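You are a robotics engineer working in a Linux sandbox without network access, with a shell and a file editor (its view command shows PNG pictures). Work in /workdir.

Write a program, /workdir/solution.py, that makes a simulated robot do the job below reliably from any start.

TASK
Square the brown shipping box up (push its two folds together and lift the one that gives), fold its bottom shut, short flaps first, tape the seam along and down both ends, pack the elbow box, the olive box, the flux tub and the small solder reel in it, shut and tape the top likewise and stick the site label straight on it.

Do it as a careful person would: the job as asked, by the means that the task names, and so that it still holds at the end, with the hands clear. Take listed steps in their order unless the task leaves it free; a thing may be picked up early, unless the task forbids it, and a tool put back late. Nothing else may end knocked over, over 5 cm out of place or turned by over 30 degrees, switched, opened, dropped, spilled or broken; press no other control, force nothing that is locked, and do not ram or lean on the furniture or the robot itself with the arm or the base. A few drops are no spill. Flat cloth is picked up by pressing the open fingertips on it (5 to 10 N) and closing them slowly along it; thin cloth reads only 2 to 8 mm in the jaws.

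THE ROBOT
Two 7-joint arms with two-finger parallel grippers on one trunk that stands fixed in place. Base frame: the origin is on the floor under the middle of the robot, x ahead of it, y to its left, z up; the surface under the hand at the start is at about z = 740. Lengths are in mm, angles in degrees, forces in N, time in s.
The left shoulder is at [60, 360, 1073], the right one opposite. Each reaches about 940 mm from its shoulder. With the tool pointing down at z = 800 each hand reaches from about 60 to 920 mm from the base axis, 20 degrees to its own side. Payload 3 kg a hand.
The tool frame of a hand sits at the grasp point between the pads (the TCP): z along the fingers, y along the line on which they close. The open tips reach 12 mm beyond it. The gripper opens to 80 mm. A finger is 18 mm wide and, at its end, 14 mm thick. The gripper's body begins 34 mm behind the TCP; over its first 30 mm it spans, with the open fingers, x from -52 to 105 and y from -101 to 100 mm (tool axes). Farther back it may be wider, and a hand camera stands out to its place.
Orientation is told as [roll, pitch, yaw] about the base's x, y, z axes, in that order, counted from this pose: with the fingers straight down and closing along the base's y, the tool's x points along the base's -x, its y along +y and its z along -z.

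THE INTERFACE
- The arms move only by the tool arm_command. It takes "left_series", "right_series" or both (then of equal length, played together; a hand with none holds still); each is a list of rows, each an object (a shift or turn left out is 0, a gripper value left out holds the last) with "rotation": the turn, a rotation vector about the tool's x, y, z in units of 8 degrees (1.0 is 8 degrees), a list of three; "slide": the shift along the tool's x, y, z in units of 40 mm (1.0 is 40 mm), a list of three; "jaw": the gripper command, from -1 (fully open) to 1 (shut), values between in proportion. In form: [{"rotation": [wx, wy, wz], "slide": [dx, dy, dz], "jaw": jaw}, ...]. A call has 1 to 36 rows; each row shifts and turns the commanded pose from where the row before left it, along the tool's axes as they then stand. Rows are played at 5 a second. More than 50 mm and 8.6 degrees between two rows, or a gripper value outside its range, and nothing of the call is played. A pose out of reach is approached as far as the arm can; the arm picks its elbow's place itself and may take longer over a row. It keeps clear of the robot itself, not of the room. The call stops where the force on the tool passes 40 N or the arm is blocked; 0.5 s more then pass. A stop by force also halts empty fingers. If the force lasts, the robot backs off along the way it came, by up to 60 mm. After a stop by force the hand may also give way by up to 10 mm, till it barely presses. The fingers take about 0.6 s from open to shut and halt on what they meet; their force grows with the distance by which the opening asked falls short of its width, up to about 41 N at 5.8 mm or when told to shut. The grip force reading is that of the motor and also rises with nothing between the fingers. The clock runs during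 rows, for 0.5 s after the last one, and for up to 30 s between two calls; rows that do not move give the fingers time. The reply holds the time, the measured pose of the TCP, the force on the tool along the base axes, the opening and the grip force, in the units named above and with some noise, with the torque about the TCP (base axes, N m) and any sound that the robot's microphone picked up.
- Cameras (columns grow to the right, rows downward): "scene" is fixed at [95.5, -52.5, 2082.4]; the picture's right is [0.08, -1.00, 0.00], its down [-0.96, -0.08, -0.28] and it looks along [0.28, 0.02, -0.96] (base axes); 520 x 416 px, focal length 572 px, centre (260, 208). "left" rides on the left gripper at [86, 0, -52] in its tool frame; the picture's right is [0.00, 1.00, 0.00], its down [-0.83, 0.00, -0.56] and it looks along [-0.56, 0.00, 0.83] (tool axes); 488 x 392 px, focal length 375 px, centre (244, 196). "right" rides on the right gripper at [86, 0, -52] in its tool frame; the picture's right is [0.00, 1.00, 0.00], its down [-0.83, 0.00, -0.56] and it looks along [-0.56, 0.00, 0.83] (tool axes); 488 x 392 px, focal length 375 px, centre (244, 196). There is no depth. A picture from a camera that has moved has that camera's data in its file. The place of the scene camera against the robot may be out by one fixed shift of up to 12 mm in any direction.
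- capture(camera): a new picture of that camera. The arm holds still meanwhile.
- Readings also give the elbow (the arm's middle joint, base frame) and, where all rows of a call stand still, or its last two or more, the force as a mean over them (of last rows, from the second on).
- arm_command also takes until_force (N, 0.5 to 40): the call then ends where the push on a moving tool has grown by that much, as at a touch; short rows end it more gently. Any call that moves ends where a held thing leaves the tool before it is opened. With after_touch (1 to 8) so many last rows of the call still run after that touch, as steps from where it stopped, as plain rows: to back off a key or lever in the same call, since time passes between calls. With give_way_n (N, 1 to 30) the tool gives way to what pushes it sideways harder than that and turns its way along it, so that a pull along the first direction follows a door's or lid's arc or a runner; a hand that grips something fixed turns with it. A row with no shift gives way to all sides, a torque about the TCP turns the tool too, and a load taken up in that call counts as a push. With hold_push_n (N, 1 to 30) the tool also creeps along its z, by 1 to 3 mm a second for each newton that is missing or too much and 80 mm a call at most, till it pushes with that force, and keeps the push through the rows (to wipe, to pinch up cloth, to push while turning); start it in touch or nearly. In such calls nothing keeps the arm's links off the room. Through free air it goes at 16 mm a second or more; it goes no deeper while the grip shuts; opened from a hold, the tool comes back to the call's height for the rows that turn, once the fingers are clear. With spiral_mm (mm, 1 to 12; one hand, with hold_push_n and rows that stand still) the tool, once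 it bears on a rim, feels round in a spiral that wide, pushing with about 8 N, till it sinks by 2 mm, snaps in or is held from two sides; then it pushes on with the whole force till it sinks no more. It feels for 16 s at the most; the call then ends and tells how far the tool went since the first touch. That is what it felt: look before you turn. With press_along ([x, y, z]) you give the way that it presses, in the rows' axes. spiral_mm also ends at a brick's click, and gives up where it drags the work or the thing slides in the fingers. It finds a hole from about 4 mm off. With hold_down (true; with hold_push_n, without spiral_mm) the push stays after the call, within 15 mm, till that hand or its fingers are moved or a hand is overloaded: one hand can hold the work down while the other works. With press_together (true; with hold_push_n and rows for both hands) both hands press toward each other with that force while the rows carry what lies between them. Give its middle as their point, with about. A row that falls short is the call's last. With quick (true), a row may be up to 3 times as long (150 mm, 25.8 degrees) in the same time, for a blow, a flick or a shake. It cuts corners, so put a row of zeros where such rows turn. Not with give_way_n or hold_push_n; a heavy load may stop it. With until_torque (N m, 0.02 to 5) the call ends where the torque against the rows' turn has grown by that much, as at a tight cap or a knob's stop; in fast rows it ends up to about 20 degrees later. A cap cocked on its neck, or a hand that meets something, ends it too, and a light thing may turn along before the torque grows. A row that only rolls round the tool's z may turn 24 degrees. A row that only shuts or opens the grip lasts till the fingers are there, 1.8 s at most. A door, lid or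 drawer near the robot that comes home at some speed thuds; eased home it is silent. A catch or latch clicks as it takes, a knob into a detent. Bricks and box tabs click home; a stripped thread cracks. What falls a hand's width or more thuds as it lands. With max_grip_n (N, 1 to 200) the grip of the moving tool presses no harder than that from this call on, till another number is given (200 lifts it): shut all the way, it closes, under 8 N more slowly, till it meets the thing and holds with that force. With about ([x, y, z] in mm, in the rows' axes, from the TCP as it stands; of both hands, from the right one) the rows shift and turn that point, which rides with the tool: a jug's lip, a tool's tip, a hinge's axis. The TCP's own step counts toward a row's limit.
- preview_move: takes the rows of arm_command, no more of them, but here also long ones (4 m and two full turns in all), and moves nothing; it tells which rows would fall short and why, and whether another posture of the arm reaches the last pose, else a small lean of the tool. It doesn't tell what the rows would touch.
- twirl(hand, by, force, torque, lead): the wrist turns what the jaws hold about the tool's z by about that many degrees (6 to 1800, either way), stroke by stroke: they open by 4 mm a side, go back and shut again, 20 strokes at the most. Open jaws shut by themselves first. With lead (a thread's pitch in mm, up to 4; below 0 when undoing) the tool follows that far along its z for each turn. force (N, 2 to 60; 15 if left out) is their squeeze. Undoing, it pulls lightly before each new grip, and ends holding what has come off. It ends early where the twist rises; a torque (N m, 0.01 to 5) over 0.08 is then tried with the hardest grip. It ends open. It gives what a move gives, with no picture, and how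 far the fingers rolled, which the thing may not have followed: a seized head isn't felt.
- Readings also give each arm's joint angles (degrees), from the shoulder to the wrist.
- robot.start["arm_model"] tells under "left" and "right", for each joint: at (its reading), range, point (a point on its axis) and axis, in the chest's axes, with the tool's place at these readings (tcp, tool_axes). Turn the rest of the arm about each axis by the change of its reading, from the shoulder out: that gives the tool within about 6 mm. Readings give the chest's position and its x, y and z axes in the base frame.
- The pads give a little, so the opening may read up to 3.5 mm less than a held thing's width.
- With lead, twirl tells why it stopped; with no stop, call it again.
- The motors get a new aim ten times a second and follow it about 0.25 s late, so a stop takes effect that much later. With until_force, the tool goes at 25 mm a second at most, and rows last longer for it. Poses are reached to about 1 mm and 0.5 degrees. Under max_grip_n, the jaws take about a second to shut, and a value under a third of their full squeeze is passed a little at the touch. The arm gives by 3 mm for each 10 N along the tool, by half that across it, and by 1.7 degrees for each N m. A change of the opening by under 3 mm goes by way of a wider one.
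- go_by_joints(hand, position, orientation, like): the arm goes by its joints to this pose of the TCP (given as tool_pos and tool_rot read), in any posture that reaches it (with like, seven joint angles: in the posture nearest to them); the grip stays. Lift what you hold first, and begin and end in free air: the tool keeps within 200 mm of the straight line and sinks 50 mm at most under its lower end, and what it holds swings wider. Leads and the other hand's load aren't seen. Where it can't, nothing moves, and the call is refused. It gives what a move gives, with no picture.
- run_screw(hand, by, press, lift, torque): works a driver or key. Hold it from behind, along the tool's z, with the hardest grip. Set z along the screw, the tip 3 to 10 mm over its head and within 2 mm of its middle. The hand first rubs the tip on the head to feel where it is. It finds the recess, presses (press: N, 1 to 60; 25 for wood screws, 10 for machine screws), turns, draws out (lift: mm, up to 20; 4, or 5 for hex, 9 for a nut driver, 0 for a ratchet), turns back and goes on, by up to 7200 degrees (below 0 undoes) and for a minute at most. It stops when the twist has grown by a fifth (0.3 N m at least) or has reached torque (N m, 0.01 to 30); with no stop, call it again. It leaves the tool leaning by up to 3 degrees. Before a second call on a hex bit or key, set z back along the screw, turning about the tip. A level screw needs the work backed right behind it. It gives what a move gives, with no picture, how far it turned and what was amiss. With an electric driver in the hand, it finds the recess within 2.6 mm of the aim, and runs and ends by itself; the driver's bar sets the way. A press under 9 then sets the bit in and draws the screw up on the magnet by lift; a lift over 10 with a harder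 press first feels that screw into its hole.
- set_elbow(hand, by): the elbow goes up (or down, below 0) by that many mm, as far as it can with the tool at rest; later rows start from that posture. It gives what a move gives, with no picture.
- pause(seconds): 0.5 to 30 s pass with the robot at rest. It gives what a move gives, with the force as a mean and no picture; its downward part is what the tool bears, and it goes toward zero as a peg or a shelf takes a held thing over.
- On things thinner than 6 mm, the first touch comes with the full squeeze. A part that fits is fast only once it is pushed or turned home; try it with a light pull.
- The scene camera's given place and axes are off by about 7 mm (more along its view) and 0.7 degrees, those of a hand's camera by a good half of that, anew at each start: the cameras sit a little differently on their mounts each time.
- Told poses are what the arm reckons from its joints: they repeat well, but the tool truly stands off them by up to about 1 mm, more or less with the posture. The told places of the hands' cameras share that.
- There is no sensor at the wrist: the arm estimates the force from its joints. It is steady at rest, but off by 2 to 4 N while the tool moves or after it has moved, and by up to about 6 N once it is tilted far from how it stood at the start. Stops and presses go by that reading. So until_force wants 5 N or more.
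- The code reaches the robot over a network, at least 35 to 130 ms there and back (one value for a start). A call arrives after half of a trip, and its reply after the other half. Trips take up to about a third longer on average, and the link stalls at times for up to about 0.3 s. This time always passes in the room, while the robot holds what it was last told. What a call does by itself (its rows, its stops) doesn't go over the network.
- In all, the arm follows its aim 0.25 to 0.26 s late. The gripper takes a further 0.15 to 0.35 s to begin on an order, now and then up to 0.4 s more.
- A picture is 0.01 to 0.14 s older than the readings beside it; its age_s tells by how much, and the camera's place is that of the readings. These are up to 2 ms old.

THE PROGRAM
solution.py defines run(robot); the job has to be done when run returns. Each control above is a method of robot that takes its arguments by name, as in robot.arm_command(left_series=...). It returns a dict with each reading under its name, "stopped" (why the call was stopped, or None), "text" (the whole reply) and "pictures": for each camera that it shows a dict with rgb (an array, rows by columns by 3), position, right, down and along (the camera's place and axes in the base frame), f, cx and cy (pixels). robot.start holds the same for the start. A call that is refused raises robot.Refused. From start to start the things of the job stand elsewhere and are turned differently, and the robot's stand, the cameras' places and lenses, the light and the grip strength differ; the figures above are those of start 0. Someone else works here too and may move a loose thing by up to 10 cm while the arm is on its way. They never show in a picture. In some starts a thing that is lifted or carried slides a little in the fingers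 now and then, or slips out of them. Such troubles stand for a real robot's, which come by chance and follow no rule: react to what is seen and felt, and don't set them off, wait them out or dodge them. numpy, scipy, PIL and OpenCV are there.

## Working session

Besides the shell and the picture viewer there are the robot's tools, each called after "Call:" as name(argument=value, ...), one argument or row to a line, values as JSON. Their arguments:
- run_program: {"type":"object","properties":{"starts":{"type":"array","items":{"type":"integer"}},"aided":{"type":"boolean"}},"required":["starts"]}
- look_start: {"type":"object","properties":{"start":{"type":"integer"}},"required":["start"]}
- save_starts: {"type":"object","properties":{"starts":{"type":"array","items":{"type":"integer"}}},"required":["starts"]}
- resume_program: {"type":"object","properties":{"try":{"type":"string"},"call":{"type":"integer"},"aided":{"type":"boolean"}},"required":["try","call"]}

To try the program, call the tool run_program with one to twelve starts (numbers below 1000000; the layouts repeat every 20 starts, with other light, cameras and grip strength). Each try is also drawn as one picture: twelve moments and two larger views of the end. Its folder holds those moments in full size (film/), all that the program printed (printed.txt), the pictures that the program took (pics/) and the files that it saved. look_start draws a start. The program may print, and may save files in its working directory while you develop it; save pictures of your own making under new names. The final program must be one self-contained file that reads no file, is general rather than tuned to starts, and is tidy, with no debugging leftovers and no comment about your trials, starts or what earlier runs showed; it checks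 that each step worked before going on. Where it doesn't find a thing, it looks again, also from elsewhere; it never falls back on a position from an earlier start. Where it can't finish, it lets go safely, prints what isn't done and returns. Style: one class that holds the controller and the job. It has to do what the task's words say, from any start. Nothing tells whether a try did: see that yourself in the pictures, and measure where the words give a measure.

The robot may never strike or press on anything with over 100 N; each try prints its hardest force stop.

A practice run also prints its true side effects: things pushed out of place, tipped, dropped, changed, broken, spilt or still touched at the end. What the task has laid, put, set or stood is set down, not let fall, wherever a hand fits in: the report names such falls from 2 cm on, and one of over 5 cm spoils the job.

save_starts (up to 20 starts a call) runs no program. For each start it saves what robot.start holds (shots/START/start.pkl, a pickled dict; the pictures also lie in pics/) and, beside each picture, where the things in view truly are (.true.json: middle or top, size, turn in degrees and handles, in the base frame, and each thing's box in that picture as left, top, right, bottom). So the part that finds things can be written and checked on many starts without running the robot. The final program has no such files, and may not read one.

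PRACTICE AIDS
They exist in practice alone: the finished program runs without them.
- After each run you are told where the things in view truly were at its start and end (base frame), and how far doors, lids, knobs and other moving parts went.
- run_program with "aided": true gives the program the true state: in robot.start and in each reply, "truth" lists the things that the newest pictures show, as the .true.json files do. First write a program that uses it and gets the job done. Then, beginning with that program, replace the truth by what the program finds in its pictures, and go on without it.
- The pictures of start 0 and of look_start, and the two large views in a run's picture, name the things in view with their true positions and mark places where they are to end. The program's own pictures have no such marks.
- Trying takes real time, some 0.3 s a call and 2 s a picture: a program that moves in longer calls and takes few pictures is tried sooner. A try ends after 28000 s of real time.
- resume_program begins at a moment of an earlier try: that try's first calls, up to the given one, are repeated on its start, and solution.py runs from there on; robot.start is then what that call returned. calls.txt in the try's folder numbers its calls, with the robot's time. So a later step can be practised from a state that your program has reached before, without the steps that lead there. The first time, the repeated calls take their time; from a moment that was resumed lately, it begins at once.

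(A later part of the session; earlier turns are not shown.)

Call:
run_program(
  starts=[141,144,145,146,147,148,149,151,152,153,156,157],
)

```text
start 141: the program ran to its end; ended at 965 s after 385 calls; force stops 0; side effects: none; picture: runs/108_start141/film.png
truly, at the start (base frame, mm): elbow box middle [623.0, 253.0, 764.0], turned -83.0 degrees; brown shipping box inside top [527.0, -209.0, 828.0], turned -87.0 degrees; olive box middle [545.0, 146.0, 760.0], turned -83.0 degrees; flux tub middle [635.0, 154.0, 764.0], turned -83.0 degrees; small solder reel middle [533.0, 248.0, 759.0], turned -83.0 degrees; site label middle [762.0, 26.0, 815.0], turned -84.0 degrees; order tray middle [583.0, 203.0, 746.0], turned -83.0 degrees; brown shipping box left wall middle [569.0, -171.0, 749.0], turned to 2.0 degrees (shut 90.0, open 0.0); brown shipping box left bottom flap middle [479.0, -176.0, 749.0], turned to 0.0 degrees (shut 90.0, open 0.0); brown shipping box front bottom flap middle [477.0, -212.0, 742.0], turned to 0.0 degrees (shut 90.0, open 0.0); brown shipping box left top flap middle [659.0, -166.0, 749.0], turned to 0.0 degrees (shut 90.0, open 0.0); brown shipping box front top flap middle [665.0, -201.0, 742.0], turned to 0.0 degrees (shut 90.0, open 0.0); brown shipping box back wall middle [581.0, -376.0, 752.0], turned to 178.0 degrees (shut 90.0, open 0.0); brown shipping box back bottom flap middle [487.0, -381.0, 752.0], turned to 0.0 degrees (shut 90.0, open 0.0); brown shipping box back top flap middle [675.0, -370.0, 752.0], turned to 0.0 degrees (shut 90.0, open 0.0); label feeder middle [788.0, 29.0, 777.0], turned -84.0 degrees
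truly, at the end (base frame, mm): brown shipping box middle [606.0, -166.0, 792.0], turned -89.0 degrees; site label middle [479.0, -169.0, 845.0], turned 180.0 degrees; brown shipping box right top flap middle [521.0, -243.0, 839.0], turned to 90.0 degrees (shut 90.0, open 0.0); brown shipping box right wall middle [520.0, -286.0, 792.0], turned to 91.5 degrees (shut 90.0, open 0.0); red tape gun middle [599.0, -623.0, 769.0], turned 22.0 degrees; order tray middle [583.0, 203.0, 746.0], turned -83.0 degrees
truly, parts that move: brown shipping box left wall turns from 90 (shut) to 0 (open) degrees: 2 at the start, 2 to 130.7 on the way, 91.5 at the end; brown shipping box left bottom flap turns from 90 (shut) to 0 (open) degrees: 0 at the start, 0 to 147.4 on the way, 89.7 at the end; brown shipping box front bottom flap turns from 90 (shut) to 0 (open) degrees: 0 at the start, 0 to 90.3 on the way, 90 at the end; brown shipping box left top flap turns from 90 (shut) to 0 (open) degrees: 0 at the start, 0 to 149.9 on the way, 90.9 at the end; brown shipping box front top flap turns from 90 (shut) to 0 (open) degrees: 0 at the start, -43.5 to 90.3 on the way, 90.1 at the end; brown shipping box back wall turns from 90 (shut) to 0 (open) degrees: 178 at the start, 49.3 to 178 on the way, 88.5 at the end; brown shipping box back bottom flap turns from 90 (shut) to 0 (open) degrees: 0 at the start, 0 to 90.3 on the way, 90 at the end; brown shipping box back top flap turns from 90 (shut) to 0 (open) degrees: 0 at the start, -42.4 to 90.3 on the way, 90.2 at the end
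DONE

start 144: the program ran to its end; ended at 961 s after 393 calls; force stops 0; side effects: none; picture: runs/108_start144/film.png
truly, at the start (base frame, mm): brown shipping box middle [687.0, -159.0, 742.0], turned -66.0 degrees; elbow box middle [593.0, 217.0, 764.0], turned -87.0 degrees; brown shipping box inside top [647.0, -177.0, 828.0], turned -66.0 degrees; olive box middle [508.0, 115.0, 760.0], turned -87.0 degrees; flux tub middle [598.0, 117.0, 764.0], turned -87.0 degrees; small solder reel middle [503.0, 217.0, 759.0], turned -87.0 degrees; site label middle [760.0, 101.0, 815.0], turned -109.0 degrees; order tray middle [550.0, 170.0, 746.0], turned -87.0 degrees; brown shipping box left bottom flap middle [591.0, -163.0, 749.0], turned to 0.0 degrees (shut 90.0, open 0.0); brown shipping box front bottom flap middle [602.0, -197.0, 742.0], turned to 0.0 degrees (shut 90.0, open 0.0); brown shipping box back bottom flap middle [671.0, -352.0, 752.0], turned to 0.0 degrees (shut 90.0, open 0.0); brown shipping box left wall middle [673.0, -127.0, 749.0], turned to 2.0 degrees (shut 90.0, open 0.0); brown shipping box right bottom flap middle [689.0, -383.0, 745.0], turned to -0.0 degrees (shut 90.0, open 0.0); label feeder middle [785.0, 93.0, 777.0], turned -109.0 degrees; brown shipping box back wall middle [757.0, -314.0, 752.0], turned to 178.0 degrees (shut 90.0, open 0.0); brown shipping box left top flap middle [755.0, -90.0, 749.0], turned to 0.0 degrees (shut 90.0, open 0.0)
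truly, at the end (base frame, mm): brown shipping box middle [603.0, -161.0, 792.0], turned -90.0 degrees; site label middle [478.0, -156.0, 845.0], turned 180.0 degrees; brown shipping box right top flap middle [517.0, -237.0, 839.0], turned to 89.9 degrees (shut 90.0, open 0.0); brown shipping box right wall middle [516.0, -281.0, 792.0], turned to 91.3 degrees (shut 90.0, open 0.0); red tape gun middle [613.0, -611.0, 769.0], turned 24.0 degrees; order tray middle [551.0, 170.0, 746.0], turned -87.0 degrees
truly, parts that move: brown shipping box left bottom flap turns from 90 (shut) to 0 (open) degrees: 0 at the start, 0 to 147.4 on the way, 89.7 at the end; brown shipping box front bottom flap turns from 90 (shut) to 0 (open) degrees: 0 at the start, 0 to 90.3 on the way, 90 at the end; brown shipping box back bottom flap turns from 90 (shut) to 0 (open) degrees: 0 at the start, 0 to 90.3 on the way, 90 at the end; brown shipping box left wall turns from 90 (shut) to 0 (open) degrees: 2 at the start, 2 to 130.8 on the way, 91.3 at the end; brown shipping box right bottom flap turns from 90 (shut) to 0 (open) degrees: -0 at the start, -0 to 149.1 on the way, 89.7 at the end; brown shipping box back wall turns from 90 (shut) to 0 (open) degrees: 178 at the start, 49.2 to 178 on the way, 88.7 at the end; brown shipping box left top flap turns from 90 (shut) to 0 (open) degrees: 0 at the start, 0 to 145.6 on the way, 89.9 at the end; brown shipping box front top flap turns from 90 (shut) to 0 (open) degrees: 0 at the start, -42.8 to 90.3 on the way, 90.1 at the end
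DONE

start 145: the program ran to its end; ended at 925 s after 367 calls; force stops 0; side effects: none; picture: runs/108_start145/film.png
truly, at the start (base frame, mm): elbow box middle [335.0, 120.0, 764.0], turned 68.0 degrees; brown shipping box inside top [389.0, -219.0, 828.0], turned -83.0 degrees; olive box middle [455.0, 177.0, 760.0], turned 68.0 degrees; flux tub middle [373.0, 213.0, 764.0], turned 68.0 degrees; small solder reel middle [417.0, 82.0, 759.0], turned 68.0 degrees; site label middle [597.0, 27.0, 815.0], turned -69.0 degrees; brown shipping box left top flap middle [518.0, -168.0, 749.0], turned to 0.0 degrees (shut 90.0, open 0.0); brown shipping box front top flap middle [526.0, -203.0, 742.0], turned to 0.0 degrees (shut 90.0, open 0.0); brown shipping box left wall middle [429.0, -179.0, 749.0], turned to 2.0 degrees (shut 90.0, open 0.0); brown shipping box back top flap middle [546.0, -372.0, 752.0], turned to 0.0 degrees (shut 90.0, open 0.0); label feeder middle [621.0, 36.0, 777.0], turned -69.0 degrees; brown shipping box left bottom flap middle [339.0, -190.0, 749.0], turned to 0.0 degrees (shut 90.0, open 0.0); brown shipping box back wall middle [453.0, -383.0, 752.0], turned to 178.0 degrees (shut 90.0, open 0.0); brown shipping box front bottom flap middle [340.0, -225.0, 742.0], turned to 0.0 degrees (shut 90.0, open 0.0); brown shipping box back bottom flap middle [360.0, -394.0, 752.0], turned to 0.0 degrees (shut 90.0, open 0.0); shipping box leaflet middle [865.0, -195.0, 873.0], turned -86.0 degrees
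truly, at the end (base frame, mm): brown shipping box middle [582.0, -211.0, 792.0], turned -91.0 degrees; site label middle [447.0, -204.0, 845.0], turned -180.0 degrees; brown shipping box right top flap middle [495.0, -287.0, 839.0], turned to 89.9 degrees (shut 90.0, open 0.0); brown shipping box right wall middle [493.0, -330.0, 792.0], turned to 90.7 degrees (shut 90.0, open 0.0); red tape gun middle [463.0, -641.0, 769.0], turned 5.0 degrees; brown shipping box back top flap middle [452.0, -207.0, 843.0], turned to 90.2 degrees (shut 90.0, open 0.0); brown shipping box front top flap middle [539.0, -210.0, 843.0], turned to 90.1 degrees (shut 90.0, open 0.0); order tray middle [394.0, 145.0, 746.0], turned 68.0 degrees
truly, parts that move: brown shipping box left top flap turns from 90 (shut) to 0 (open) degrees: 0 at the start, 0 to 149 on the way, 90.2 at the end; brown shipping box front top flap turns from 90 (shut) to 0 (open) degrees: 0 at the start, -43.7 to 90.3 on the way, 90.1 at the end; brown shipping box left wall turns from 90 (shut) to 0 (open) degrees: 2 at the start, 2 to 131.2 on the way, 90.7 at the end; brown shipping box back top flap turns from 90 (shut) to 0 (open) degrees: 0 at the start, -42.4 to 90.3 on the way, 90.2 at the end; brown shipping box left bottom flap turns from 90 (shut) to 0 (open) degrees: 0 at the start, 0 to 148.7 on the way, 89.7 at the end; brown shipping box back wall turns from 90 (shut) to 0 (open) degrees: 178 at the start, 48.8 to 178 on the way, 89.3 at the end; brown shipping box front bottom flap turns from 90 (shut) to 0 (open) degrees: 0 at the start, 0 to 90.3 on the way, 90 at the end; brown shipping box back bottom flap turns from 90 (shut) to 0 (open) degrees: 0 at the start, 0 to 90.2 on the way, 90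 at the end
DONE

start 146: the program ran to its end; ended at 949 s after 377 calls; force stops 0; side effects: none; picture: runs/108_start146/film.png
truly, at the start (base frame, mm): brown shipping box middle [499.0, -146.0, 742.0], turned -87.0 degrees; elbow box middle [452.0, 174.0, 764.0], turned -82.0 degrees; brown shipping box inside top [454.0, -149.0, 828.0], turned -87.0 degrees; olive box middle [375.0, 66.0, 760.0], turned -82.0 degrees; flux tub middle [465.0, 75.0, 764.0], turned -82.0 degrees; small solder reel middle [362.0, 168.0, 759.0], turned -82.0 degrees; site label middle [598.0, 82.0, 815.0], turned -104.0 degrees; brown shipping box back wall middle [509.0, -316.0, 752.0], turned to 178.0 degrees (shut 90.0, open 0.0); brown shipping box left wall middle [497.0, -111.0, 749.0], turned to 2.0 degrees (shut 90.0, open 0.0); brown shipping box back bottom flap middle [415.0, -321.0, 752.0], turned to 0.0 degrees (shut 90.0, open 0.0); brown shipping box front bottom flap middle [405.0, -152.0, 742.0], turned to 0.0 degrees (shut 90.0, open 0.0); brown shipping box left bottom flap middle [407.0, -116.0, 749.0], turned to 0.0 degrees (shut 90.0, open 0.0); brown shipping box back top flap middle [603.0, -310.0, 752.0], turned to 0.0 degrees (shut 90.0, open 0.0); brown shipping box front top flap middle [593.0, -141.0, 742.0], turned to 0.0 degrees (shut 90.0, open 0.0); brown shipping box left top flap middle [587.0, -106.0, 749.0], turned to 0.0 degrees (shut 90.0, open 0.0); order tray middle [413.0, 124.0, 746.0], turned -82.0 degrees
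truly, at the end (base frame, mm): brown shipping box middle [578.0, -160.0, 792.0], turned -90.0 degrees; site label middle [448.0, -158.0, 845.0], turned 179.0 degrees; red tape gun middle [495.0, -529.0, 769.0], turned 12.0 degrees; brown shipping box right top flap middle [491.0, -237.0, 839.0], turned to 90.0 degrees (shut 90.0, open 0.0); brown shipping box right wall middle [490.0, -280.0, 792.0], turned to 91.0 degrees (shut 90.0, open 0.0); order tray middle [413.0, 124.0, 746.0], turned -82.0 degrees
truly, parts that move: brown shipping box back wall turns from 90 (shut) to 0 (open) degrees: 178 at the start, 50.5 to 178 on the way, 89 at the end; brown shipping box left wall turns from 90 (shut) to 0 (open) degrees: 2 at the start, 2 to 129.5 on the way, 91 at the end; brown shipping box back bottom flap turns from 90 (shut) to 0 (open) degrees: 0 at the start, 0 to 90.3 on the way, 90 at the end; brown shipping box front bottom flap turns from 90 (shut) to 0 (open) degrees: 0 at the start, 0 to 90.3 on the way, 90 at the end; brown shipping box left bottom flap turns from 90 (shut) to 0 (open) degrees: 0 at the start, 0 to 147.2 on the way, 89.7 at the end; brown shipping box back top flap turns from 90 (shut) to 0 (open) degrees: 0 at the start, -42.6 to 90.3 on the way, 90.2 at the end; brown shipping box front top flap turns from 90 (shut) to 0 (open) degrees: 0 at the start, -42.8 to 90.3 on the way, 90.2 at the end; brown shipping box left top flap turns from 90 (shut) to 0 (open) degrees: 0 at the start, 0 to 149.3 on the way, 90.5 at the end
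DONE

start 147: the program ran to its end; ended at 945 s after 379 calls; force stops 0; side effects: none; picture: runs/108_start147/film.png
truly, at the start (base frame, mm): elbow box middle [401.0, 275.0, 764.0], turned -23.0 degrees; brown shipping box inside top [419.0, -178.0, 828.0], turned -64.0 degrees; olive box middle [456.0, 155.0, 760.0], turned -23.0 degrees; flux tub middle [493.0, 237.0, 764.0], turned -23.0 degrees; small solder reel middle [362.0, 194.0, 759.0], turned -23.0 degrees; site label middle [638.0, 88.0, 815.0], turned -62.0 degrees; brown shipping box back top flap middle [618.0, -270.0, 752.0], turned to 0.0 degrees (shut 90.0, open 0.0); shipping box leaflet middle [831.0, -236.0, 873.0], turned -83.0 degrees; brown shipping box back wall middle [534.0, -311.0, 752.0], turned to 178.0 degrees (shut 90.0, open 0.0); brown shipping box front top flap middle [544.0, -117.0, 742.0], turned to 0.0 degrees (shut 90.0, open 0.0); label feeder middle [661.0, 101.0, 777.0], turned -62.0 degrees; brown shipping box back bottom flap middle [449.0, -352.0, 752.0], turned to 0.0 degrees (shut 90.0, open 0.0); order tray middle [425.0, 217.0, 746.0], turned -23.0 degrees; brown shipping box right bottom flap middle [468.0, -382.0, 745.0], turned to -0.0 degrees (shut 90.0, open 0.0); brown shipping box left top flap middle [525.0, -88.0, 749.0], turned to 0.0 degrees (shut 90.0, open 0.0); brown shipping box left wall middle [444.0, -127.0, 749.0], turned to 2.0 degrees (shut 90.0, open 0.0)
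truly, at the end (base frame, mm): brown shipping box middle [579.0, -175.0, 792.0], turned -89.0 degrees; site label middle [449.0, -158.0, 845.0], turned 179.0 degrees; red tape gun middle [507.0, -585.0, 769.0], turned 5.0 degrees; brown shipping box right top flap middle [494.0, -253.0, 839.0], turned to 90.0 degrees (shut 90.0, open 0.0); brown shipping box right wall middle [493.0, -296.0, 792.0], turned to 91.2 degrees (shut 90.0, open 0.0); brown shipping box back top flap middle [448.0, -173.0, 843.0], turned to 90.2 degrees (shut 90.0, open 0.0)
truly, parts that move: brown shipping box back top flap turns from 90 (shut) to 0 (open) degrees: 0 at the start, -42.4 to 90.3 on the way, 90.2 at the end; brown shipping box back wall turns from 90 (shut) to 0 (open) degrees: 178 at the start, 49.2 to 178 on the way, 88.8 at the end; brown shipping box front top flap turns from 90 (shut) to 0 (open) degrees: 0 at the start, -42.5 to 90.3 on the way, 90.1 at the end; brown shipping box back bottom flap turns from 90 (shut) to 0 (open) degrees: 0 at the start, 0 to 90.3 on the way, 90 at the end; brown shipping box right bottom flap turns from 90 (shut) to 0 (open) degrees: -0 at the start, -0 to 148.7 on the way, 89.7 at the end; brown shipping box left top flap turns from 90 (shut) to 0 (open) degrees: 0 at the start, 0 to 150.1 on the way, 91 at the end; brown shipping box left wall turns from 90 (shut) to 0 (open) degrees: 2 at the start, 2 to 130.8 on the way, 91.2 at the end; brown shipping box right wall turns from 90 (shut) to 0 (open) degrees: 2 at the start, 2 to 130.8 on the way, 91.2 at the end
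DONE

start 148: the program ran to its end; ended at 1016 s after 435 calls; force stops 0; side effects: none; picture: runs/108_start148/film.png
truly, at the start (base frame, mm): elbow box middle [491.0, 230.0, 764.0], turned -85.0 degrees; brown shipping box inside top [433.0, -124.0, 828.0], turned -80.0 degrees; olive box middle [411.0, 125.0, 760.0], turned -85.0 degrees; flux tub middle [501.0, 131.0, 764.0], turned -85.0 degrees; small solder reel middle [401.0, 227.0, 759.0], turned -85.0 degrees; site label middle [628.0, 160.0, 815.0], turned -104.0 degrees; brown shipping box back top flap middle [600.0, -267.0, 752.0], turned to 0.0 degrees (shut 90.0, open 0.0); label feeder middle [653.0, 154.0, 777.0], turned -104.0 degrees; brown shipping box right top flap middle [602.0, -302.0, 745.0], turned to -0.0 degrees (shut 90.0, open 0.0); brown shipping box back wall middle [507.0, -283.0, 752.0], turned to 178.0 degrees (shut 90.0, open 0.0); brown shipping box right wall middle [513.0, -318.0, 745.0], turned to 2.0 degrees (shut 90.0, open 0.0); brown shipping box front top flap middle [570.0, -99.0, 742.0], turned to 0.0 degrees (shut 90.0, open 0.0); brown shipping box left top flap middle [560.0, -66.0, 749.0], turned to 0.0 degrees (shut 90.0, open 0.0); shipping box leaflet middle [853.0, -142.0, 873.0], turned -90.0 degrees; brown shipping box back bottom flap middle [415.0, -300.0, 752.0], turned to 0.0 degrees (shut 90.0, open 0.0); brown shipping box left wall middle [471.0, -81.0, 749.0], turned to 2.0 degrees (shut 90.0, open 0.0)
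truly, at the end (base frame, mm): brown shipping box middle [575.0, -160.0, 792.0], turned -90.0 degrees; site label middle [445.0, -156.0, 845.0], turned 179.0 degrees; red tape gun middle [478.0, -482.0, 769.0], turned -26.0 degrees; brown shipping box right top flap middle [490.0, -237.0, 839.0], turned to 90.0 degrees (shut 90.0, open 0.0); brown shipping box right wall middle [489.0, -280.0, 792.0], turned to 91.3 degrees (shut 90.0, open 0.0); order tray middle [453.0, 181.0, 746.0], turned -85.0 degrees
truly, parts that move: brown shipping box back top flap turns from 90 (shut) to 0 (open) degrees: 0 at the start, -43 to 90.4 on the way, 90.2 at the end; brown shipping box right top flap turns from 90 (shut) to 0 (open) degrees: -0 at the start, -0 to 143.4 on the way, 90 at the end; brown shipping box back wall turns from 90 (shut) to 0 (open) degrees: 178 at the start, 49.6 to 178 on the way, 88.7 at the end; brown shipping box right wall turns from 90 (shut) to 0 (open) degrees: 2 at the start, 2 to 130.4 on the way, 91.3 at the end; brown shipping box front top flap turns from 90 (shut) to 0 (open) degrees: 0 at the start, -43.3 to 90.3 on the way, 90.1 at the end; brown shipping box left top flap turns from 90 (shut) to 0 (open) degrees: 0 at the start, 0 to 151 on the way, 91.5 at the end; brown shipping box back bottom flap turns from 90 (shut) to 0 (open) degrees: 0 at the start, 0 to 90.3 on the way, 90 at the end; brown shipping box left wall turns from 90 (shut) to 0 (open) degrees: 2 at the start, 2 to 130.4 on the way, 91.3 at the end
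TROUBLE [51] the label was not found survey:629 align_cameras:592 find_label:569 find:1423 find:542
DONE

start 149: the program ran to its end; ended at 953 s after 380 calls; force stops 0; side effects: none; picture: runs/108_start149/film.png
truly, at the start (base frame, mm): elbow box middle [450.0, 225.0, 764.0], turned -90.0 degrees; brown shipping box inside top [400.0, -85.0, 828.0], turned -90.0 degrees; olive box middle [360.0, 128.0, 760.0], turned -90.0 degrees; flux tub middle [450.0, 125.0, 764.0], turned -90.0 degrees; small solder reel middle [360.0, 230.0, 759.0], turned -90.0 degrees; site label middle [589.0, 140.0, 815.0], turned -90.0 degrees; label feeder middle [615.0, 140.0, 777.0], turned -90.0 degrees; shipping box leaflet middle [815.0, -170.0, 873.0], turned -90.0 degrees; brown shipping box back top flap middle [539.0, -255.0, 752.0], turned to 0.0 degrees (shut 90.0, open 0.0); brown shipping box back wall middle [445.0, -255.0, 752.0], turned to 178.0 degrees (shut 90.0, open 0.0); brown shipping box front top flap middle [539.0, -85.0, 742.0], turned to 0.0 degrees (shut 90.0, open 0.0); order tray middle [405.0, 180.0, 746.0], turned -90.0 degrees; brown shipping box left top flap middle [535.0, -50.0, 749.0], turned to 0.0 degrees (shut 90.0, open 0.0); red tape gun middle [465.0, -489.0, 769.0], turned 0.0 degrees; brown shipping box left wall middle [445.0, -50.0, 749.0], turned to 2.0 degrees (shut 90.0, open 0.0); brown shipping box back bottom flap middle [351.0, -255.0, 752.0], turned to 0.0 degrees (shut 90.0, open 0.0)
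truly, at the end (base frame, mm): brown shipping box middle [574.0, -161.0, 792.0], turned -90.0 degrees; site label middle [443.0, -157.0, 845.0], turned 179.0 degrees; red tape gun middle [471.0, -513.0, 769.0], turned 2.0 degrees; brown shipping box right top flap middle [489.0, -238.0, 839.0], turned to 90.0 degrees (shut 90.0, open 0.0); brown shipping box right wall middle [487.0, -281.0, 792.0], turned to 91.5 degrees (shut 90.0, open 0.0); order tray middle [405.0, 180.0, 746.0], turned -90.0 degrees; label feeder middle [615.0, 140.0, 777.0], turned -90.0 degrees
truly, parts that move: brown shipping box back top flap turns from 90 (shut) to 0 (open) degrees: 0 at the start, -42.5 to 90.3 on the way, 90.2 at the end; brown shipping box back wall turns from 90 (shut) to 0 (open) degrees: 178 at the start, 49.1 to 178 on the way, 88.5 at the end; brown shipping box front top flap turns from 90 (shut) to 0 (open) degrees: 0 at the start, -43.3 to 90.3 on the way, 90.1 at the end; brown shipping box left top flap turns from 90 (shut) to 0 (open) degrees: 0 at the start, 0 to 150.6 on the way, 91.3 at the end; brown shipping box left wall turns from 90 (shut) to 0 (open) degrees: 2 at the start, 2 to 130.9 on the way, 91.5 at the end; brown shipping box back bottom flap turns from 90 (shut) to 0 (open) degrees: 0 at the start, 0 to 90.3 on the way, 90 at the end; brown shipping box right wall turns from 90 (shut) to 0 (open) degrees: 2 at the start, 2 to 130.9 on the way, 91.5 at the end; brown shipping box right bottom flap turns from 90 (shut) to 0 (open) degrees: -0 at the start, -0 to 149.6 on the way, 89.7 at the end
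DONE

start 151: the program ran to its end; ended at 986 s after 388 calls; force stops 0; side effects: none; picture: runs/108_start151/film.png
truly, at the start (base frame, mm): elbow box middle [444.0, 267.0, 764.0], turned -168.0 degrees; brown shipping box inside top [425.0, -90.0, 828.0], turned -86.0 degrees; olive box middle [330.0, 334.0, 760.0], turned -168.0 degrees; flux tub middle [346.0, 246.0, 764.0], turned -168.0 degrees; small solder reel middle [429.0, 356.0, 759.0], turned -168.0 degrees; site label middle [614.0, 183.0, 815.0], turned -96.0 degrees; brown shipping box left top flap middle [556.0, -44.0, 749.0], turned to 0.0 degrees (shut 90.0, open 0.0); brown shipping box front top flap middle [563.0, -79.0, 742.0], turned to 0.0 degrees (shut 90.0, open 0.0); brown shipping box left wall middle [466.0, -51.0, 749.0], turned to 2.0 degrees (shut 90.0, open 0.0); shipping box leaflet middle [800.0, -133.0, 873.0], turned -96.0 degrees; brown shipping box back top flap middle [576.0, -248.0, 752.0], turned to 0.0 degrees (shut 90.0, open 0.0); brown shipping box back wall middle [482.0, -255.0, 752.0], turned to 178.0 degrees (shut 90.0, open 0.0); brown shipping box left bottom flap middle [377.0, -58.0, 749.0], turned to 0.0 degrees (shut 90.0, open 0.0); brown shipping box front bottom flap middle [375.0, -93.0, 742.0], turned to 0.0 degrees (shut 90.0, open 0.0); brown shipping box back bottom flap middle [389.0, -263.0, 752.0], turned to 0.0 degrees (shut 90.0, open 0.0); label feeder middle [639.0, 180.0, 777.0], turned -96.0 degrees
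truly, at the end (base frame, mm): brown shipping box middle [574.0, -164.0, 792.0], turned -89.0 degrees; site label middle [443.0, -167.0, 845.0], turned -180.0 degrees; red tape gun middle [518.0, -442.0, 769.0], turned 2.0 degrees; brown shipping box right top flap middle [489.0, -241.0, 839.0], turned to 90.0 degrees (shut 90.0, open 0.0); order tray middle [390.0, 301.0, 746.0], turned -168.0 degrees; brown shipping box right wall middle [489.0, -284.0, 792.0], turned to 91.3 degrees (shut 90.0, open 0.0); label feeder middle [639.0, 180.0, 777.0], turned -96.0 degrees
truly, parts that move: brown shipping box left top flap turns from 90 (shut) to 0 (open) degrees: 0 at the start, 0 to 149 on the way, 90.3 at the end; brown shipping box front top flap turns from 90 (shut) to 0 (open) degrees: 0 at the start, -43.7 to 90.3 on the way, 90.1 at the end; brown shipping box left wall turns from 90 (shut) to 0 (open) degrees: 2 at the start, 2 to 131.6 on the way, 91.3 at the end; brown shipping box back top flap turns from 90 (shut) to 0 (open) degrees: 0 at the start, -41.9 to 90.3 on the way, 90.2 at the end; brown shipping box back wall turns from 90 (shut) to 0 (open) degrees: 178 at the start, 48.4 to 178 on the way, 88.7 at the end; brown shipping box left bottom flap turns from 90 (shut) to 0 (open) degrees: 0 at the start, 0 to 151.5 on the way, 89.7 at the end; brown shipping box front bottom flap turns from 90 (shut) to 0 (open) degrees: 0 at the start, 0 to 90.4 on the way, 90 at the end; brown shipping box back bottom flap turns from 90 (shut) to 0 (open) degrees: 0 at the start, 0 to 90.3 on the way, 90 at the end
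TROUBLE [277] what was held slipped out of the fingers tape_top:1179 tape:1168 take_gun:918
DONE

start 152: the program ran to its end; ended at 934 s after 379 calls; force stops 0; side effects: none; picture: runs/108_start152/film.png
truly, at the start (base frame, mm): elbow box middle [516.0, 337.0, 764.0], turned -102.0 degrees; brown shipping box inside top [423.0, -89.0, 828.0], turned -102.0 degrees; olive box middle [408.0, 260.0, 760.0], turned -102.0 degrees; flux tub middle [496.0, 239.0, 764.0], turned -102.0 degrees; small solder reel middle [429.0, 360.0, 759.0], turned -102.0 degrees; site label middle [675.0, 147.0, 815.0], turned -63.0 degrees; brown shipping box left top flap middle [562.0, -83.0, 749.0], turned to 0.0 degrees (shut 90.0, open 0.0); brown shipping box front top flap middle [558.0, -118.0, 742.0], turned to 0.0 degrees (shut 90.0, open 0.0); order tray middle [463.0, 302.0, 746.0], turned -102.0 degrees; brown shipping box left wall middle [474.0, -64.0, 749.0], turned to 2.0 degrees (shut 90.0, open 0.0); shipping box leaflet middle [886.0, -172.0, 873.0], turned -101.0 degrees; brown shipping box back top flap middle [523.0, -284.0, 752.0], turned to 0.0 degrees (shut 90.0, open 0.0); label feeder middle [698.0, 159.0, 777.0], turned -63.0 degrees; brown shipping box back wall middle [431.0, -264.0, 752.0], turned to 178.0 degrees (shut 90.0, open 0.0); brown shipping box left bottom flap middle [386.0, -45.0, 749.0], turned to 0.0 degrees (shut 90.0, open 0.0); brown shipping box front bottom flap middle [375.0, -79.0, 742.0], turned to 0.0 degrees (shut 90.0, open 0.0)
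truly, at the end (base frame, mm): brown shipping box middle [574.0, -161.0, 792.0], turned -90.0 degrees; site label middle [446.0, -159.0, 845.0], turned 180.0 degrees; red tape gun middle [495.0, -502.0, 769.0], turned 26.0 degrees; order tray middle [463.0, 302.0, 746.0], turned -102.0 degrees; brown shipping box right top flap middle [488.0, -237.0, 839.0], turned to 90.0 degrees (shut 90.0, open 0.0); brown shipping box right wall middle [487.0, -281.0, 792.0], turned to 91.5 degrees (shut 90.0, open 0.0)
truly, parts that move: brown shipping box left top flap turns from 90 (shut) to 0 (open) degrees: 0 at the start, 0 to 148.2 on the way, 90 at the end; brown shipping box front top flap turns from 90 (shut) to 0 (open) degrees: 0 at the start, -43.3 to 90.3 on the way, 90.2 at the end; brown shipping box left wall turns from 90 (shut) to 0 (open) degrees: 2 at the start, 2 to 131.3 on the way, 91.5 at the end; brown shipping box back top flap turns from 90 (shut) to 0 (open) degrees: 0 at the start, -43.2 to 90.3 on the way, 90.2 at the end; brown shipping box back wall turns from 90 (shut) to 0 (open) degrees: 178 at the start, 48.7 to 178 on the way, 88.5 at the end; brown shipping box left bottom flap turns from 90 (shut) to 0 (open) degrees: 0 at the start, 0 to 150.6 on the way, 89.7 at the end; brown shipping box front bottom flap turns from 90 (shut) to 0 (open) degrees: 0 at the start, 0 to 90.3 on the way, 90 at the end; brown shipping box back bottom flap turns from 90 (shut) to 0 (open) degrees: 0 at the start, 0 to 90.3 on the way, 90 at the end
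DONE

start 153: the program ran to its end; ended at 935 s after 362 calls; force stops 0; side effects: none; picture: runs/108_start153/film.png
truly, at the start (base frame, mm): elbow box middle [429.0, 324.0, 764.0], turned -24.0 degrees; brown shipping box inside top [469.0, -77.0, 828.0], turned -114.0 degrees; olive box middle [482.0, 203.0, 760.0], turned -24.0 degrees; flux tub middle [521.0, 284.0, 764.0], turned -24.0 degrees; small solder reel middle [388.0, 244.0, 759.0], turned -24.0 degrees; site label middle [649.0, 174.0, 815.0], turned -96.0 degrees; label feeder middle [675.0, 171.0, 777.0], turned -96.0 degrees; brown shipping box left wall middle [525.0, -63.0, 749.0], turned to 2.0 degrees (shut 90.0, open 0.0); brown shipping box left bottom flap middle [443.0, -26.0, 749.0], turned to 0.0 degrees (shut 90.0, open 0.0); brown shipping box front bottom flap middle [425.0, -56.0, 742.0], turned to 0.0 degrees (shut 90.0, open 0.0); order tray middle [452.0, 265.0, 746.0], turned -24.0 degrees; brown shipping box left top flap middle [606.0, -101.0, 749.0], turned to 0.0 degrees (shut 90.0, open 0.0); brown shipping box front top flap middle [595.0, -134.0, 742.0], turned to 0.0 degrees (shut 90.0, open 0.0); brown shipping box back wall middle [440.0, -250.0, 752.0], turned to 178.0 degrees (shut 90.0, open 0.0); brown shipping box back bottom flap middle [354.0, -211.0, 752.0], turned to 0.0 degrees (shut 90.0, open 0.0); brown shipping box back top flap middle [525.0, -289.0, 752.0], turned to 0.0 degrees (shut 90.0, open 0.0)
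truly, at the end (base frame, mm): brown shipping box middle [584.0, -163.0, 792.0], turned -89.0 degrees; site label middle [455.0, -165.0, 845.0], turned -179.0 degrees; red tape gun middle [547.0, -510.0, 769.0], turned -17.0 degrees; brown shipping box right top flap middle [497.0, -243.0, 839.0], turned to 90.0 degrees (shut 90.0, open 0.0); order tray middle [452.0, 265.0, 746.0], turned -24.0 degrees; brown shipping box right wall middle [498.0, -286.0, 792.0], turned to 89.5 degrees (shut 90.0, open 0.0)
truly, parts that move: brown shipping box left wall turns from 90 (shut) to 0 (open) degrees: 2 at the start, 2 to 131.3 on the way, 89.5 at the end; brown shipping box left bottom flap turns from 90 (shut) to 0 (open) degrees: 0 at the start, 0 to 148.6 on the way, 89.7 at the end; brown shipping box front bottom flap turns from 90 (shut) to 0 (open) degrees: 0 at the start, 0 to 90.3 on the way, 90 at the end; brown shipping box left top flap turns from 90 (shut) to 0 (open) degrees: 0 at the start, 0 to 147.7 on the way, 90 at the end; brown shipping box front top flap turns from 90 (shut) to 0 (open) degrees: 0 at the start, -42.9 to 90.3 on the way, 90.1 at the end; brown shipping box back wall turns from 90 (shut) to 0 (open) degrees: 178 at the start, 48.7 to 178 on the way, 90.5 at the end; brown shipping box back bottom flap turns from 90 (shut) to 0 (open) degrees: 0 at the start, 0 to 90.3 on the way, 90 at the end; brown shipping box back top flap turns from 90 (shut) to 0 (open) degrees: 0 at the start, -42.4 to 90.3 on the way, 90.2 at the end
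DONE

start 156: the program ran to its end; ended at 919 s after 373 calls; force stops 0; side effects: none; picture: runs/108_start156/film.png
truly, at the start (base frame, mm): elbow box middle [466.0, 239.0, 764.0], turned -93.0 degrees; brown shipping box inside top [468.0, -204.0, 828.0], turned -63.0 degrees; olive box middle [371.0, 147.0, 760.0], turned -93.0 degrees; flux tub middle [460.0, 139.0, 764.0], turned -93.0 degrees; small solder reel middle [376.0, 248.0, 759.0], turned -93.0 degrees; site label middle [664.0, 73.0, 815.0], turned -75.0 degrees; brown shipping box back wall middle [586.0, -335.0, 752.0], turned to 178.0 degrees (shut 90.0, open 0.0); brown shipping box back bottom flap middle [502.0, -378.0, 752.0], turned to 0.0 degrees (shut 90.0, open 0.0); brown shipping box back top flap middle [669.0, -292.0, 752.0], turned to 0.0 degrees (shut 90.0, open 0.0); brown shipping box left wall middle [492.0, -153.0, 749.0], turned to 2.0 degrees (shut 90.0, open 0.0); brown shipping box front bottom flap middle [424.0, -227.0, 742.0], turned to 0.0 degrees (shut 90.0, open 0.0); brown shipping box front top flap middle [591.0, -141.0, 742.0], turned to 0.0 degrees (shut 90.0, open 0.0); brown shipping box left bottom flap middle [412.0, -194.0, 749.0], turned to 0.0 degrees (shut 90.0, open 0.0); brown shipping box left top flap middle [572.0, -111.0, 749.0], turned to 0.0 degrees (shut 90.0, open 0.0); order tray middle [418.0, 196.0, 746.0], turned -93.0 degrees; red tape gun middle [584.0, -578.0, 769.0], turned -15.0 degrees
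truly, at the end (base frame, mm): brown shipping box middle [576.0, -166.0, 792.0], turned -89.0 degrees; site label middle [446.0, -171.0, 845.0], turned -180.0 degrees; brown shipping box right top flap middle [492.0, -245.0, 839.0], turned to 90.0 degrees (shut 90.0, open 0.0); brown shipping box right wall middle [491.0, -288.0, 792.0], turned to 90.8 degrees (shut 90.0, open 0.0); order tray middle [418.0, 196.0, 746.0], turned -93.0 degrees; red tape gun middle [596.0, -578.0, 769.0], turned -14.0 degrees
truly, parts that move: brown shipping box back wall turns from 90 (shut) to 0 (open) degrees: 178 at the start, 49.1 to 178 on the way, 89.2 at the end; brown shipping box back bottom flap turns from 90 (shut) to 0 (open) degrees: 0 at the start, 0 to 90.3 on the way, 90 at the end; brown shipping box back top flap turns from 90 (shut) to 0 (open) degrees: 0 at the start, -43.2 to 90.3 on the way, 90.3 at the end; brown shipping box left wall turns from 90 (shut) to 0 (open) degrees: 2 at the start, 2 to 130.9 on the way, 90.8 at the end; brown shipping box front bottom flap turns from 90 (shut) to 0 (open) degrees: 0 at the start, 0 to 90.3 on the way, 90 at the end; brown shipping box front top flap turns from 90 (shut) to 0 (open) degrees: 0 at the start, -43.8 to 90.3 on the way, 90.2 at the end; brown shipping box left bottom flap turns from 90 (shut) to 0 (open) degrees: 0 at the start, 0 to 148.6 on the way, 89.7 at the end; brown shipping box left top flap turns from 90 (shut) to 0 (open) degrees: 0 at the start, 0 to 149.7 on the way, 90.7 at the end
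DONE

start 157: the program ran to its end; ended at 931 s after 376 calls; force stops 0; side effects: none; picture: runs/108_start157/film.png
truly, at the start (base frame, mm): elbow box middle [359.0, 72.0, 764.0], turned 91.0 degrees; brown shipping box inside top [400.0, -135.0, 828.0], turned -90.0 degrees; olive box middle [448.0, 169.0, 760.0], turned 91.0 degrees; flux tub middle [358.0, 172.0, 764.0], turned 91.0 degrees; small solder reel middle [450.0, 67.0, 759.0], turned 91.0 degrees; site label middle [589.0, 90.0, 815.0], turned -90.0 degrees; brown shipping box back wall middle [445.0, -305.0, 752.0], turned to 178.0 degrees (shut 90.0, open 0.0); brown shipping box back top flap middle [539.0, -305.0, 752.0], turned to 0.0 degrees (shut 90.0, open 0.0); brown shipping box back bottom flap middle [351.0, -305.0, 752.0], turned to 0.0 degrees (shut 90.0, open 0.0); brown shipping box front top flap middle [539.0, -135.0, 742.0], turned to 0.0 degrees (shut 90.0, open 0.0); brown shipping box left wall middle [445.0, -100.0, 749.0], turned to 2.0 degrees (shut 90.0, open 0.0); brown shipping box left top flap middle [535.0, -100.0, 749.0], turned to 0.0 degrees (shut 90.0, open 0.0); brown shipping box front bottom flap middle [351.0, -135.0, 742.0], turned to 0.0 degrees (shut 90.0, open 0.0); brown shipping box left bottom flap middle [355.0, -100.0, 749.0], turned to 0.0 degrees (shut 90.0, open 0.0); label feeder middle [615.0, 90.0, 777.0], turned -90.0 degrees; red tape gun middle [465.0, -540.0, 769.0], turned 0.0 degrees
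truly, at the end (base frame, mm): brown shipping box middle [575.0, -160.0, 792.0], turned -90.0 degrees; site label middle [445.0, -159.0, 845.0], turned 179.0 degrees; red tape gun middle [469.0, -566.0, 769.0], turned -1.0 degrees; brown shipping box right top flap middle [489.0, -237.0, 839.0], turned to 90.0 degrees (shut 90.0, open 0.0); brown shipping box right wall middle [488.0, -280.0, 792.0], turned to 91.4 degrees (shut 90.0, open 0.0); order tray middle [404.0, 117.0, 746.0], turned 91.0 degrees
truly, parts that move: brown shipping box back wall turns from 90 (shut) to 0 (open) degrees: 178 at the start, 49.7 to 178 on the way, 88.6 at the end; brown shipping box back top flap turns from 90 (shut) to 0 (open) degrees: 0 at the start, -42.3 to 90.3 on the way, 90.3 at the end; brown shipping box back bottom flap turns from 90 (shut) to 0 (open) degrees: 0 at the start, 0 to 90.3 on the way, 90 at the end; brown shipping box front top flap turns from 90 (shut) to 0 (open) degrees: 0 at the start, -43.9 to 90.3 on the way, 90.2 at the end; brown shipping box left wall turns from 90 (shut) to 0 (open) degrees: 2 at the start, 2 to 130.3 on the way, 91.4 at the end; brown shipping box left top flap turns from 90 (shut) to 0 (open) degrees: 0 at the start, 0 to 150 on the way, 90.9 at the end; brown shipping box front bottom flap turns from 90 (shut) to 0 (open) degrees: 0 at the start, 0 to 90.3 on the way, 90 at the end; brown shipping box left bottom flap turns from 90 (shut) to 0 (open) degrees: 0 at the start, 0 to 148 on the way, 89.7 at the end
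DONE
```

```bash
cd /workdir && ls && wc -l dev/p*.py && ls runs | tail -15 && cat b.sh
```

```text
__pycache__
b.sh
crop.py
dev
dev_ctx10
dev_ctx12
dev_ctx9
mk.sh
mont.py
pics
runs
shots
solution.py
start0
t.sh
v
  649 dev/p1.py
  192 dev/p2.py
  345 dev/p3.py
   94 dev/p4.py
   59 dev/p5.py
   46 dev/p9.py
 1385 total
105_start111
106_start111
107_start111
108_start141
108_start144
108_start145
108_start146
108_start147
108_start148
108_start149
108_start151
108_start152
108_start153
108_start156
108_start157
#!/bin/bash
# ./b.sh final | ./b.sh [LAST] [run_dir_prefix stage]   (V=1 for forces)
cd /workdir; cat dev/p[1-9].py > solution.py
[ "$1" = final ] && exit
S=None
if [ -n "$2" ]; then f=runs/$2/state$3.pkl; S="'$(base64 -w0 $f)'"; python3 -c "import pickle;print('$f call',pickle.load(open('$f','rb'))[1])"; fi
{ echo "LAST=${1:-99}; VERBOSE=${V:-0}; STATE=$S"; cat dev/harness.py; [ -n "$X" ] && cat $X; } >> solution.py
python3 -m py_compile solution.py
```

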